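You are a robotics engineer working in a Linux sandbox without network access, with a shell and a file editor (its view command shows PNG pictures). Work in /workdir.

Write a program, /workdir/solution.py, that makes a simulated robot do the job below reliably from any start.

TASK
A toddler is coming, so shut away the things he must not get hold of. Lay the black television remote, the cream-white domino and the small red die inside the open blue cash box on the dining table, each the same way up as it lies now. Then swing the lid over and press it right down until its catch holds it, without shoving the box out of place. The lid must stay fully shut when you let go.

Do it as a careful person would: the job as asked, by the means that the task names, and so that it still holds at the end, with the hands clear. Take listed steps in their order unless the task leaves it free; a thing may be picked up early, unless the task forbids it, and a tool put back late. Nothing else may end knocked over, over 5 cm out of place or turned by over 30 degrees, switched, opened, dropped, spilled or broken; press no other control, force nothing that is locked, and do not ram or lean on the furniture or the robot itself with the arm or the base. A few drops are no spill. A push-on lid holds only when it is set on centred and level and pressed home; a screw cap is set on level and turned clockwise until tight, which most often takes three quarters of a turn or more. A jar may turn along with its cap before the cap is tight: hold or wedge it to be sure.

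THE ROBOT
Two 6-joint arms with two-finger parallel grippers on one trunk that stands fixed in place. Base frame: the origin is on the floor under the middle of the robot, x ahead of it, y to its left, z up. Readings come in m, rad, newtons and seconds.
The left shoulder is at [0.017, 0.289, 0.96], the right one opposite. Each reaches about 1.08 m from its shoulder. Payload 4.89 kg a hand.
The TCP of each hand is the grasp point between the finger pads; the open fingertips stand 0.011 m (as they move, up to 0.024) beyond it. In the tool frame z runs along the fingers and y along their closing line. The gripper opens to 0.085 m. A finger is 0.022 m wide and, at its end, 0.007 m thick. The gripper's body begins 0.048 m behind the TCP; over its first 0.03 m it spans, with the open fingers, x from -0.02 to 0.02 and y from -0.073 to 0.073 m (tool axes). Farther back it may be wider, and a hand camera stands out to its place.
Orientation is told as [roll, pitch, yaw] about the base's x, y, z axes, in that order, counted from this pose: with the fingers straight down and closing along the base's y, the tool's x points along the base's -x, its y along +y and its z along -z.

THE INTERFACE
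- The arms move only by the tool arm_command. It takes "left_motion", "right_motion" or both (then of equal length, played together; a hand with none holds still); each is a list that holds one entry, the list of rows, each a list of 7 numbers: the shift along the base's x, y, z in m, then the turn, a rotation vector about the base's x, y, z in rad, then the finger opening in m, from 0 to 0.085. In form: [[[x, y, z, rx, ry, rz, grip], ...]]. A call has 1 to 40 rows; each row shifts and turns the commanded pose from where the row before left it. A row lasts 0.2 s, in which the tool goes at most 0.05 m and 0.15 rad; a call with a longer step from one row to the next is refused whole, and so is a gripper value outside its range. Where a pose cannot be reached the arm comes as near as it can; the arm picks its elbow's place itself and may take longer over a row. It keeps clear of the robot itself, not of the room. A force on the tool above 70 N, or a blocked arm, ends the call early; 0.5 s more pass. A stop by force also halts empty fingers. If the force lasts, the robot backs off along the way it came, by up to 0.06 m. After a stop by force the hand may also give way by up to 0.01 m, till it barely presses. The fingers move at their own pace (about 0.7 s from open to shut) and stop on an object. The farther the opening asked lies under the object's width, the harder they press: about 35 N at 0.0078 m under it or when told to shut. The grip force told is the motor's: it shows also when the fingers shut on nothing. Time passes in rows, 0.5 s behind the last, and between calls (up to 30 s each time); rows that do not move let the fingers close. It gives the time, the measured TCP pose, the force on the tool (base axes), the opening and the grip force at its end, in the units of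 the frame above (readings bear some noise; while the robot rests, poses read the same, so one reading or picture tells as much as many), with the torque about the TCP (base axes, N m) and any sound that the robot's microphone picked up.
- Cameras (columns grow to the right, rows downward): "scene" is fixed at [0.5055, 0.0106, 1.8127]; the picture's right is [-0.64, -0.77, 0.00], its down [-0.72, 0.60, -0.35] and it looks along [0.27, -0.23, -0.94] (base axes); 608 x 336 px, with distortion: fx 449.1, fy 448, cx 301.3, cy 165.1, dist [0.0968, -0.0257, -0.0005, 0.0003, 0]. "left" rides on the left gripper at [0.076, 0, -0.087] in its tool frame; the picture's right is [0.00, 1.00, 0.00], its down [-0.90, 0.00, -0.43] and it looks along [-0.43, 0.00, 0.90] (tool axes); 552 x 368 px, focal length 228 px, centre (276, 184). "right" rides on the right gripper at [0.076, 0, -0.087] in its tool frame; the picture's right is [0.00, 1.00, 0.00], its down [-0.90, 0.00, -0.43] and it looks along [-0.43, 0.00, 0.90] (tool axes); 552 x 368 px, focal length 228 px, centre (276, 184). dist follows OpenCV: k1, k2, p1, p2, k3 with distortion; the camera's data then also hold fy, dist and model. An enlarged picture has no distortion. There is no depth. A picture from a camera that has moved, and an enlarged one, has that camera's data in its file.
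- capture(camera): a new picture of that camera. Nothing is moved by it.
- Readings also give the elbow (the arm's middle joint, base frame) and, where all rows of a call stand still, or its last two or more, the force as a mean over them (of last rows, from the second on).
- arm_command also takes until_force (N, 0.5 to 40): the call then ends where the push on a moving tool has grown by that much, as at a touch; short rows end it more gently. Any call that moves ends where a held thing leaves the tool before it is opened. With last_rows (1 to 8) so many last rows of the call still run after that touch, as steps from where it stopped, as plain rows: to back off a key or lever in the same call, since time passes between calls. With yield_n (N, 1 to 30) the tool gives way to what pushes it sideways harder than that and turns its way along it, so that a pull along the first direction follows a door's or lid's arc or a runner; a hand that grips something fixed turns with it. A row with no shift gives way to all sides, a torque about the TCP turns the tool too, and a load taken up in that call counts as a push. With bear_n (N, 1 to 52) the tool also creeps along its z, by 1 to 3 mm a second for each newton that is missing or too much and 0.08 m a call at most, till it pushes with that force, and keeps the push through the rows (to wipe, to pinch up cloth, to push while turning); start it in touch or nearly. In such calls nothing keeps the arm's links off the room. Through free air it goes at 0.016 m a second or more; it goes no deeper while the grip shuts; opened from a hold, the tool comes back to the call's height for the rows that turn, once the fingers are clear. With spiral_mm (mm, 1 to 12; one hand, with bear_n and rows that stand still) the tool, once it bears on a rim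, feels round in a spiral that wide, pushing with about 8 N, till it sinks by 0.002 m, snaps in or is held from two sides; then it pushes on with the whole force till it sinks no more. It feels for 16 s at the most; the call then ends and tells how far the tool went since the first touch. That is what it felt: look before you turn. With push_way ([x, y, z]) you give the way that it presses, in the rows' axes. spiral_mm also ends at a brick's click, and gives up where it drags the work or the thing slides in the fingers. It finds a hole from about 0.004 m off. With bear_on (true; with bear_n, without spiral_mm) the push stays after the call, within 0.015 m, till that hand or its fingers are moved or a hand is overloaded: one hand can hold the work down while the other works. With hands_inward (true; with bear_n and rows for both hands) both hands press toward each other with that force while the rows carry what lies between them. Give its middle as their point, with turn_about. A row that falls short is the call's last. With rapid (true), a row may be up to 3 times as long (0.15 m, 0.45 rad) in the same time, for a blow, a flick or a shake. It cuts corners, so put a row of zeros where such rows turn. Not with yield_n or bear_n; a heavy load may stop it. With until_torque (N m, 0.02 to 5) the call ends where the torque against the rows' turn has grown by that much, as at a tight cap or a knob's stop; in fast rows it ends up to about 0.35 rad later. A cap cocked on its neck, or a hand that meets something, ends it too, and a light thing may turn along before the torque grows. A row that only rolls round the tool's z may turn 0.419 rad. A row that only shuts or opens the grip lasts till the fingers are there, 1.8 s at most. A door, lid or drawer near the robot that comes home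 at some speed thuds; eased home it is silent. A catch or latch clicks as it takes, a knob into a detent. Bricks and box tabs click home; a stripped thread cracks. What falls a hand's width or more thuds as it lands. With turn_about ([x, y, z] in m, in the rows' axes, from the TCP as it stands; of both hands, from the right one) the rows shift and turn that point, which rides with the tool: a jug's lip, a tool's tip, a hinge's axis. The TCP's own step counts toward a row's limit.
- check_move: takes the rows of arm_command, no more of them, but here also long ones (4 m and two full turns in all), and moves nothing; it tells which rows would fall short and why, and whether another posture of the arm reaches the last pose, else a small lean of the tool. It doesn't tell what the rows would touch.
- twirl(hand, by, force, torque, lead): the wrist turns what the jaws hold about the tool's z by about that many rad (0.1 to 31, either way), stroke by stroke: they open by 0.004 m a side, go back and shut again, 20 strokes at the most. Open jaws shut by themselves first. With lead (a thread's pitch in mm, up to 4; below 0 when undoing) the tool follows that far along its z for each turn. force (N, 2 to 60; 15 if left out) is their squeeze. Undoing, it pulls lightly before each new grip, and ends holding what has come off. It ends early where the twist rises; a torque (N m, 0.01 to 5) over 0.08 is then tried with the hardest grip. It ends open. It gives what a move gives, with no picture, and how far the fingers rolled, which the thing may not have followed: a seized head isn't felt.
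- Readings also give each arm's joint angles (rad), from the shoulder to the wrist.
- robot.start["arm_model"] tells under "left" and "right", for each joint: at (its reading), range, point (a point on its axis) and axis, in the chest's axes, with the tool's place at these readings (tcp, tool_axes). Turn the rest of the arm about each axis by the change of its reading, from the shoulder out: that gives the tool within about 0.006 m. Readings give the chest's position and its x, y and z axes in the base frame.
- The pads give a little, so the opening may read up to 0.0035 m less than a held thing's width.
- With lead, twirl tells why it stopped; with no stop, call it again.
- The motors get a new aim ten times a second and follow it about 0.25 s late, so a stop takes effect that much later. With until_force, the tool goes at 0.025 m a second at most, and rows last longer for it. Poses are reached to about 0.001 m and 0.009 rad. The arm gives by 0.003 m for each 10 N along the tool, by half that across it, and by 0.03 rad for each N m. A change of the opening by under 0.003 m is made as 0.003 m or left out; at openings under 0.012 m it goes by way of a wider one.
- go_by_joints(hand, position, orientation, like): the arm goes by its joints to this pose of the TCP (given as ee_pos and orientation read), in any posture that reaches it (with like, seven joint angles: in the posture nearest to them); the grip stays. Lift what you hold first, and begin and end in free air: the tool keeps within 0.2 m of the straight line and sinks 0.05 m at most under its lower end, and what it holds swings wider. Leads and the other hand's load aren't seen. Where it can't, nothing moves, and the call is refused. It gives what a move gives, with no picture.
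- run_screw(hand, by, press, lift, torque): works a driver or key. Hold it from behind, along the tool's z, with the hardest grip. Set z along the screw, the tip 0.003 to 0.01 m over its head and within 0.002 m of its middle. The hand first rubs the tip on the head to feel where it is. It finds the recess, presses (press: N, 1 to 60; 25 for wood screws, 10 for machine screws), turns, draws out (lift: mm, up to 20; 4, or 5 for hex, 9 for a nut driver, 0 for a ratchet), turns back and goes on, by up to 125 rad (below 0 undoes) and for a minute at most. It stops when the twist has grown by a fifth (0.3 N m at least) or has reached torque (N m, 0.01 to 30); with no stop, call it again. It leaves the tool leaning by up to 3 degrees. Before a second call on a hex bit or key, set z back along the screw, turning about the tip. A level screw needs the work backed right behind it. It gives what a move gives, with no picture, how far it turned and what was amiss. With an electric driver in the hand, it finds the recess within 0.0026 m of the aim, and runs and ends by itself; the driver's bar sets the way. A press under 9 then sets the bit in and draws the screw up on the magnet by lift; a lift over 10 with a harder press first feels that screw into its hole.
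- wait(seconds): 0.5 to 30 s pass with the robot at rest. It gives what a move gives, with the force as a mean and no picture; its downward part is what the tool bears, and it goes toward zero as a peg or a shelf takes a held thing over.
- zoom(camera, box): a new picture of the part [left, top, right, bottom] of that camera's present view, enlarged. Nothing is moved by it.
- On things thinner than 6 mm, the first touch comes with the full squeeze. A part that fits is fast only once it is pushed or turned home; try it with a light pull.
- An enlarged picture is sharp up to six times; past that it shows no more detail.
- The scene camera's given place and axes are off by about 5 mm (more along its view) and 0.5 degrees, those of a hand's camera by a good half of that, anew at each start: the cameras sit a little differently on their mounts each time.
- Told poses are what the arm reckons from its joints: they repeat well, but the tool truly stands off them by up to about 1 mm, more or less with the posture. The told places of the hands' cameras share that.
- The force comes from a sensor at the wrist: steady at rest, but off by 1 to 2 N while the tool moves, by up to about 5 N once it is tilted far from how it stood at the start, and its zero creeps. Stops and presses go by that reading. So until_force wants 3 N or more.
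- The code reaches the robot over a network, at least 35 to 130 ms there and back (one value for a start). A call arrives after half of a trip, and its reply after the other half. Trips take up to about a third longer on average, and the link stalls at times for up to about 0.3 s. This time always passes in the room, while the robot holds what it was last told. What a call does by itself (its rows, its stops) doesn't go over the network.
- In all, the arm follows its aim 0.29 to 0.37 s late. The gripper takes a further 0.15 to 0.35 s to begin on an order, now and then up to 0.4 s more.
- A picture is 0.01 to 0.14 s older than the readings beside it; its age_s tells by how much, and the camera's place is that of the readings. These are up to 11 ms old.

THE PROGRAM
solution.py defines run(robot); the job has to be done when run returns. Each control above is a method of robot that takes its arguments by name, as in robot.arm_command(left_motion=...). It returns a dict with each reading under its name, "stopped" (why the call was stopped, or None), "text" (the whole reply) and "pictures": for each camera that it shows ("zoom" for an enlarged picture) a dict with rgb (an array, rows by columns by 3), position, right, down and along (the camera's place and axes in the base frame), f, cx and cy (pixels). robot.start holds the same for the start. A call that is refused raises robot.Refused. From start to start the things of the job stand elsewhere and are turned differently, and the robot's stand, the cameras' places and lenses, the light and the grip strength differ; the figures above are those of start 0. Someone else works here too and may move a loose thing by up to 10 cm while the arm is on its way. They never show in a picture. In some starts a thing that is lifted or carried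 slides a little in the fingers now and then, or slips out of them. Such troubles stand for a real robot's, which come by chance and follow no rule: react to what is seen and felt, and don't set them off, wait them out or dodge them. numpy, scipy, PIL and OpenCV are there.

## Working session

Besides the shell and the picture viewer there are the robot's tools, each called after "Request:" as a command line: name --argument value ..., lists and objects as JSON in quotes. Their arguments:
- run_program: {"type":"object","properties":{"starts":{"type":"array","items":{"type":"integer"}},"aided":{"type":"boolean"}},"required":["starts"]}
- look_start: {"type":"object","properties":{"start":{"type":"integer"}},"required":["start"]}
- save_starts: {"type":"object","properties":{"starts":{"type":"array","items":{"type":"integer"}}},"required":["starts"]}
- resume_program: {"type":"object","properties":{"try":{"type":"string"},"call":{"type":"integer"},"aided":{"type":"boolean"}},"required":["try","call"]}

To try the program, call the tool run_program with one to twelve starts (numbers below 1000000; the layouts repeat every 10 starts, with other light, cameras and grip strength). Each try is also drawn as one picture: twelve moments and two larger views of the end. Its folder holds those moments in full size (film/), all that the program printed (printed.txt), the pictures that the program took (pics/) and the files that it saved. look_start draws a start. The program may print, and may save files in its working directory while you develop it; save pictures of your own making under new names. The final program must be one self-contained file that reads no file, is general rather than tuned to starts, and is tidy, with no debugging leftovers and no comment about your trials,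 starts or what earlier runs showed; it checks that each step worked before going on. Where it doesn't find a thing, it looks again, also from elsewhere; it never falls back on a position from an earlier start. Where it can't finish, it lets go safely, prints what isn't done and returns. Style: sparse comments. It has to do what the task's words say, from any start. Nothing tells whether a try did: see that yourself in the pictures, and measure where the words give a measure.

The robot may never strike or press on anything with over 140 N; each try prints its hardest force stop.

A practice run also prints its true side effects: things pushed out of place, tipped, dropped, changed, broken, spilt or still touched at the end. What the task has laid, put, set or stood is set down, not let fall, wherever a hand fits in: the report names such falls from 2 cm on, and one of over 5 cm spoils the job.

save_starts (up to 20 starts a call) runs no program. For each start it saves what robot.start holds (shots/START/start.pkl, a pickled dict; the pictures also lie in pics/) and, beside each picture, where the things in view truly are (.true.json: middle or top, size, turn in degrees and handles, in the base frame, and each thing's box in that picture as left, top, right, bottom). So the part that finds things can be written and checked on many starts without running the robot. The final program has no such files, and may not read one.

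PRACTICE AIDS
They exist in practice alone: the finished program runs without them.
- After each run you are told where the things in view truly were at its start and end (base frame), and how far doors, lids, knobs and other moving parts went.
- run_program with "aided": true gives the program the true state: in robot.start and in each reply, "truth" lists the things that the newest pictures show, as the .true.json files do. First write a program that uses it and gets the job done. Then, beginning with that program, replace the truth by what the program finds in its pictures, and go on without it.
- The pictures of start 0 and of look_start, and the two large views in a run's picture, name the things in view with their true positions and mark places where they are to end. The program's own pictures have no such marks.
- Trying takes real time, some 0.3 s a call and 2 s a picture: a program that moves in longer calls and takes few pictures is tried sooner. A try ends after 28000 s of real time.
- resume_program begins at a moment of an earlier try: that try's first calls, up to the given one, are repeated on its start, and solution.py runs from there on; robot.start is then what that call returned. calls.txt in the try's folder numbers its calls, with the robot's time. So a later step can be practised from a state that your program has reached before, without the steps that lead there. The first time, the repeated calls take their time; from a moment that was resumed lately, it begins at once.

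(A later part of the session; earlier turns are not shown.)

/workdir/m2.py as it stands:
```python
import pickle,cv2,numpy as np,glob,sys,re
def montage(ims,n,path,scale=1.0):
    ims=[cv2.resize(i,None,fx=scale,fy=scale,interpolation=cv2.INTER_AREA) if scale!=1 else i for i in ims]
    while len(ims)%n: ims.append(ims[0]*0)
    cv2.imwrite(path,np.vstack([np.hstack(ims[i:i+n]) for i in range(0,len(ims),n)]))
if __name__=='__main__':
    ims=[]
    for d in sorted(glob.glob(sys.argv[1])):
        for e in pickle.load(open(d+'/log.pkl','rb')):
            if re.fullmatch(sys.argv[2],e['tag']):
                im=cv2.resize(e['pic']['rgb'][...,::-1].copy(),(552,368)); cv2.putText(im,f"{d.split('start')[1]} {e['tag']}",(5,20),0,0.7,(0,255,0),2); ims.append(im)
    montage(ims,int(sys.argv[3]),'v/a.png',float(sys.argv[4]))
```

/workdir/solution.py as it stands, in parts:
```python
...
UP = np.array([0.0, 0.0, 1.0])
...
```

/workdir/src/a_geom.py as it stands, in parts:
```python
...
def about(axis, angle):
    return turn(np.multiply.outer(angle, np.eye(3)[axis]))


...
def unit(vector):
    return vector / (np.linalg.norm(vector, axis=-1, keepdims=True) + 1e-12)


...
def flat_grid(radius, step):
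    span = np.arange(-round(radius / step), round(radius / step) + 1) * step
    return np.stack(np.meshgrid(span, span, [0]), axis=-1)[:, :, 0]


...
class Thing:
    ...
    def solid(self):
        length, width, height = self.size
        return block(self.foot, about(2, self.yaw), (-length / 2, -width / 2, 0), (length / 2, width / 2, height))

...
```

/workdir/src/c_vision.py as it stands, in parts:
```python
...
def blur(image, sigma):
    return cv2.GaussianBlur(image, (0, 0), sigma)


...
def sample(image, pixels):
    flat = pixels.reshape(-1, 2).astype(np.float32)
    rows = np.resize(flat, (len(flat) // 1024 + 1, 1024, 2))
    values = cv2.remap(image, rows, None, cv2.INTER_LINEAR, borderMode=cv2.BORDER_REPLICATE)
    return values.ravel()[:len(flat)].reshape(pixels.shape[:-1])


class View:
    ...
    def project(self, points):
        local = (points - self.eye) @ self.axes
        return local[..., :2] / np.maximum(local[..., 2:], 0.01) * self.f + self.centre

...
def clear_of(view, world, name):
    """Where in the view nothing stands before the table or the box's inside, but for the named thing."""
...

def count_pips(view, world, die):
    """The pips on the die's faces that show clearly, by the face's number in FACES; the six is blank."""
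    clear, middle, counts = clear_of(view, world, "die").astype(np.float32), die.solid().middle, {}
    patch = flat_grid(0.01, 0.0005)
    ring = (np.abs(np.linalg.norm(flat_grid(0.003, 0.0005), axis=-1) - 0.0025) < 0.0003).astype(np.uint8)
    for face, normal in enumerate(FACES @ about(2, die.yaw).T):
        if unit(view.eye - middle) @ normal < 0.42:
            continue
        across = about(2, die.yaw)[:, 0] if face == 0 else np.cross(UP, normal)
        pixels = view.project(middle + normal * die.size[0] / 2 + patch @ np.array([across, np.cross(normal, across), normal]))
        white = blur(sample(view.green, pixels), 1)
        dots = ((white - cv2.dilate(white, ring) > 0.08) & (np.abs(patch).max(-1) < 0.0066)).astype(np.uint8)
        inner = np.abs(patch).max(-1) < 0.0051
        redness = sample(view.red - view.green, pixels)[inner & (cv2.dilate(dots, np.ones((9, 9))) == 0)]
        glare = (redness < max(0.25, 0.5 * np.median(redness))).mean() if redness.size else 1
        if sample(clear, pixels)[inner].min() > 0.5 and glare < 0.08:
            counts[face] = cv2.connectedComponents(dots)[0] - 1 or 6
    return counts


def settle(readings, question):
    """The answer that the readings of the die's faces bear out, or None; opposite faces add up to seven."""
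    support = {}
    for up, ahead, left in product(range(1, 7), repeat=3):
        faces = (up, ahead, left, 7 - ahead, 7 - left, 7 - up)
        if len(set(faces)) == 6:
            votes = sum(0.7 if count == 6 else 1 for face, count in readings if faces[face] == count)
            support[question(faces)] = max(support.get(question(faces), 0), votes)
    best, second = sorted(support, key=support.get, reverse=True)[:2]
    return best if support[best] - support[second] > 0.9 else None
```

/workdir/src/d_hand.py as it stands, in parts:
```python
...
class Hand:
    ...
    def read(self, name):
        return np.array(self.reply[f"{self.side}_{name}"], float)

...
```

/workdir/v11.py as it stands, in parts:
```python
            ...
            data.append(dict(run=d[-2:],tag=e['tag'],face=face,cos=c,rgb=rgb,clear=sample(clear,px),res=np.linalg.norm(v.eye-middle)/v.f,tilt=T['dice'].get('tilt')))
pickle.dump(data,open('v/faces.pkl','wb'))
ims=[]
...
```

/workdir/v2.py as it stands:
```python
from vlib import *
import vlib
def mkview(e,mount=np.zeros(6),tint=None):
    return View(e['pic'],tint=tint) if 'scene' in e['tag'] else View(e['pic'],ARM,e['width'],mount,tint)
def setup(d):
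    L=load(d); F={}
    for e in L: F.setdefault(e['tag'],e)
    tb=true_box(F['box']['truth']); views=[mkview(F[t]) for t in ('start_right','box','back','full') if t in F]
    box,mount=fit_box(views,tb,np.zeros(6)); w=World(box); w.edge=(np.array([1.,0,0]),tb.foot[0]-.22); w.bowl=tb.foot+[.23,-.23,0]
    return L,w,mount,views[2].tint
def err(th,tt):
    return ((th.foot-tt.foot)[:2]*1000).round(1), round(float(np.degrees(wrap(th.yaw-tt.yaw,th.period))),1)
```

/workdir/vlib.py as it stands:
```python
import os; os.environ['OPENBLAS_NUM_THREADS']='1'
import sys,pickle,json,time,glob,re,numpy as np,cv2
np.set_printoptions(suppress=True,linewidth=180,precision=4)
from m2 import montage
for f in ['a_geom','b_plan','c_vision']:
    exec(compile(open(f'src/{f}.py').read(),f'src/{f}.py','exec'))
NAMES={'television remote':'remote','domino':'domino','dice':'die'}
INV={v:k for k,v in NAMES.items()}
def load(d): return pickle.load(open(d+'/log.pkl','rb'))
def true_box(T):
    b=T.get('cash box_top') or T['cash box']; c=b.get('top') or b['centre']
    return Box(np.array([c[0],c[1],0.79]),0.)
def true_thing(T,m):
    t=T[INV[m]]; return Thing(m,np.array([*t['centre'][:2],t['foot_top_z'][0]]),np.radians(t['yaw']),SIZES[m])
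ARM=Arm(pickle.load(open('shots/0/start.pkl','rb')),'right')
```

View /workdir/v/a.png

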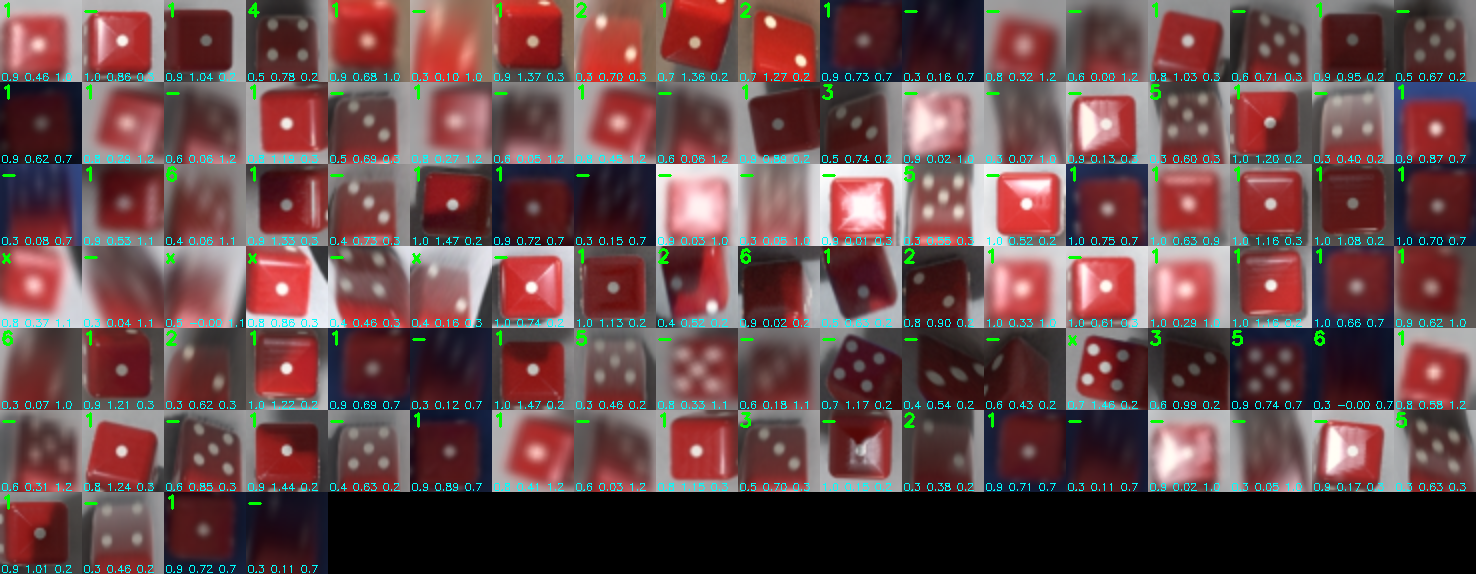

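```bash
cd /workdir && cat > v12.py <<'EOF'
from v2 import *
data=pickle.load(open('v/faces.pkl','rb'))
patch=flat_grid(0.01,0.0005)
ring = (np.abs(np.linalg.norm(flat_grid(0.003, 0.0005), axis=-1) - 0.0025) < 0.0003).astype(np.uint8)
def read_face(white, redness, grain):
    white=blur(white,1); offset=np.abs(patch).max(-1)
    strength=(white - cv2.dilate(white, ring))*(offset < 0.007)
    dots=(strength>max(0.08,0.45*strength.max())).astype(np.uint8)
    pips=(cv2.connectedComponentsWithStats(dots)[3][1:]-20)*0.0005
    between=(offset<0.0046) & (cv2.dilate(dots, np.ones((7, 7))) == 0)
    if not len(pips): return 6 if grain<0.001 and redness[between].min()>0.25 else None, strength.max()
    radii=np.sort(np.linalg.norm(pips-pips.mean(0),axis=1))
    wanted=np.where(np.arange(len(pips))<len(pips)%2,0,0.0052)
    if len(pips)>1: print(i,radii*1000,np.linalg.norm(pips.mean(0))*1000)
    ok=len(pips)<6 and np.abs(radii-wanted).max()<0.0015 and np.linalg.norm(pips.mean(0))<0.003 and (white[between]<white[dots>0].mean()-0.15).all()
    return len(pips) if ok else None, strength.max()
ims=[]
for i,x in enumerate(data):
    r,g,b=np.log(x['rgb']+12).transpose(2,0,1)
    n,s=read_face(np.ascontiguousarray(g),r-g,x['res']/x['cos'])
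    if x['clear'][np.abs(patch).max(-1)<0.0051].min()<0.5: n='x'
    im=cv2.resize(x['rgb'][...,::-1].clip(0,255).astype(np.uint8),(82,82)); cv2.putText(im,'%s'%(n or '-'),(1,16),0,0.6,(0,255,0),2); cv2.putText(im,'%.1f %.2f %.1f'%(x['cos'],s,x['res']*1000),(1,80),0,0.35,(255,255,0),1); ims.append(im)
montage(ims,18,'v/a.png',1)
EOF
python v12.py
```

```text
3 [5.0378 5.2906 5.3362 5.4536] 0.30863231562815985
7 [5.5748 5.5748] 0.9100137361600646
9 [6.1505 6.1505] 1.7544586059522749
11 [2.764 2.764] 3.1921247616324706
15 [2.5278 3.5781 4.2934] 2.9604158671247545
17 [1.3504 3.9529 5.4635 5.4773] 1.187581218794979
22 [2.5254 2.5254] 2.217604439824788
28 [0.0589 4.5724 4.5827] 1.026134196335396
32 [0.0447 5.0867 5.1725 5.4346 5.4703] 1.991105220725414
34 [3.8082 3.8082] 1.5132745950421556
40 [2.5759 2.5759] 2.169477506926777
43 [2.2834 3.8887 4.0059] 1.5855247992033707
47 [0.0586 5.3185 5.3725 5.4044 5.4496] 2.0515225804165995
58 [3.5314 3.5314] 3.9013719541976513
59 [5.4755 5.4755] 1.0398317171542717
62 [5.3089 5.3089] 2.173866243457597
65 [4.7101 4.7101] 2.371708245126285
74 [5.253 5.253] 0.40720550896397767
77 [2.7983 2.7983] 4.120209760706634
79 [0.2277 5.1524 5.2326 5.3766 5.5442] 2.033620539825461
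80 [1.4019 4.0533 5.4109 5.4422] 1.5043549928508584
81 [2.6826 2.6826] 1.8451324854570443
82 [1.426  3.9623 5.1531 5.3257] 0.5515917622864054
83 [2.829 2.829] 1.9587765455905262
85 [0.2134 5.1308 5.2033 5.2312 5.2312] 0.49553562491061726
86 [0.0151 4.9902 4.9944] 1.3690789301943056
87 [0.0958 5.2579 5.2733 5.3186 5.364 ] 0.511101251999952
90 [2.382  3.6297 4.0859] 2.3487329859377
92 [2.5218 3.6371 4.3451] 2.896018383457581
94 [2.5745 3.8851 4.0439] 1.718836964404734
99 [0.0644 5.1114 5.1721] 0.6218258399933593
101 [5.5057 5.5057] 1.75
107 [0.0774 4.581  4.661  6.2733 6.3504] 1.2596340756486173
109 [3.6178 5.4009 5.4888] 1.7066261669738123
```

View /workdir/v/a.png

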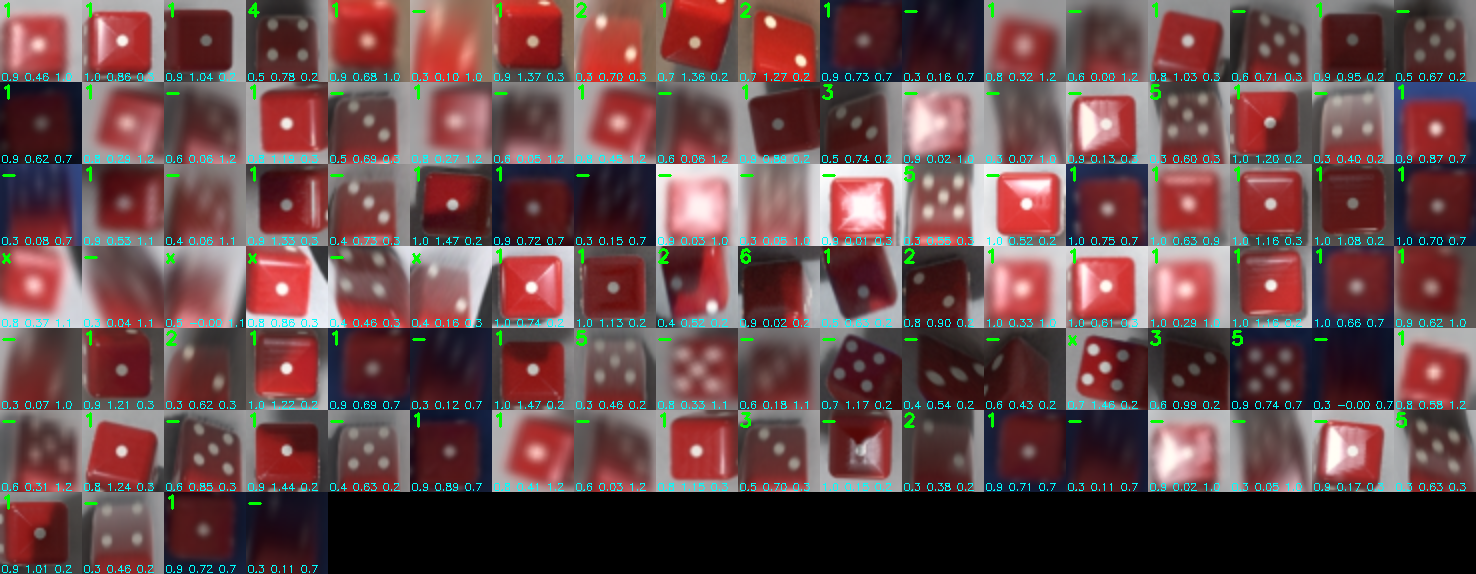

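```bash
cd /workdir && python - <<'EOF'
s=open('src/c_vision.py').read()
a=s.index('def count_pips'); b=s.index('def settle')
new='''def count_pips(view, world, die):
    """The pips on those faces of the die that show clearly, as pairs of a number in FACES and a count."""
    clear, middle, readings = clear_of(view, world, "die").astype(np.float32), die.solid().middle, []
    patch = flat_grid(0.01, 0.0005)
    offset = np.abs(patch).max(-1)
    ring = (np.abs(np.linalg.norm(flat_grid(0.003, 0.0005), axis=-1) - 0.0025) < 0.0003).astype(np.uint8)
    for face, normal in enumerate(FACES @ about(2, die.yaw).T):
        across = np.cross(UP, normal) if face % 5 else about(2, die.yaw)[:, 0]
        pixels = view.project(middle + normal * die.size[0] / 2 + patch @ np.array([across, np.cross(normal, across), normal]))
        facing = unit(view.eye - middle) @ normal
        if facing < 0.42 or sample(clear, pixels)[offset < 0.0051].min() < 0.5:
            continue
        white = blur(sample(view.green, pixels), 1)
        strength = (white - cv2.dilate(white, ring)) * (offset < 0.007)
        dots = (strength > max(0.08, 0.45 * strength.max())).astype(np.uint8)
        pips = (cv2.connectedComponentsWithStats(dots)[3][1:] - 20) * 0.0005
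        between = (offset < 0.0046) & (cv2.dilate(dots, np.ones((7, 7))) == 0)
        if not len(pips):
            # The six is blank, which only a sharp view without glare can tell.
            sharp = np.linalg.norm(view.eye - middle) / view.f / facing < 0.001
            if sharp and sample(view.red - view.green, pixels)[between].min() > 0.25:
                readings.append((face, 6))
        elif len(pips) < 6 and np.linalg.norm(pips.mean(0)) < 0.003:
            radii = np.sort(np.linalg.norm(pips - pips.mean(0), axis=1))
            regular = np.abs(radii - 0.0052 * (np.arange(len(pips)) >= len(pips) % 2)).max() < 0.0015
            if regular and (white[between] < white[dots > 0].mean() - 0.15).all():
                readings.append((face, len(pips)))
    return readings


'''
open('src/c_vision.py','w').write(s[:a]+new+s[b:])
EOF
ls runs/009_start2[6-9] | head -30; grep -il "fell\|fall\|dropped" runs/00[89]*/*.txt | head; python m2.py 'runs/010_start3[6-9]' 'start_scene|A' 2 1.2
```

```text
runs/009_start26:
calls.txt
film
film.png
log.pkl
pics
printed.txt
solution.py
texts.txt

runs/009_start27:
calls.txt
film
film.png
log.pkl
pics
printed.txt
solution.py
texts.txt

runs/009_start28:
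calls.txt
film
film.png
log.pkl
pics
printed.txt
solution.py
texts.txt

runs/008_start24/printed.txt
```

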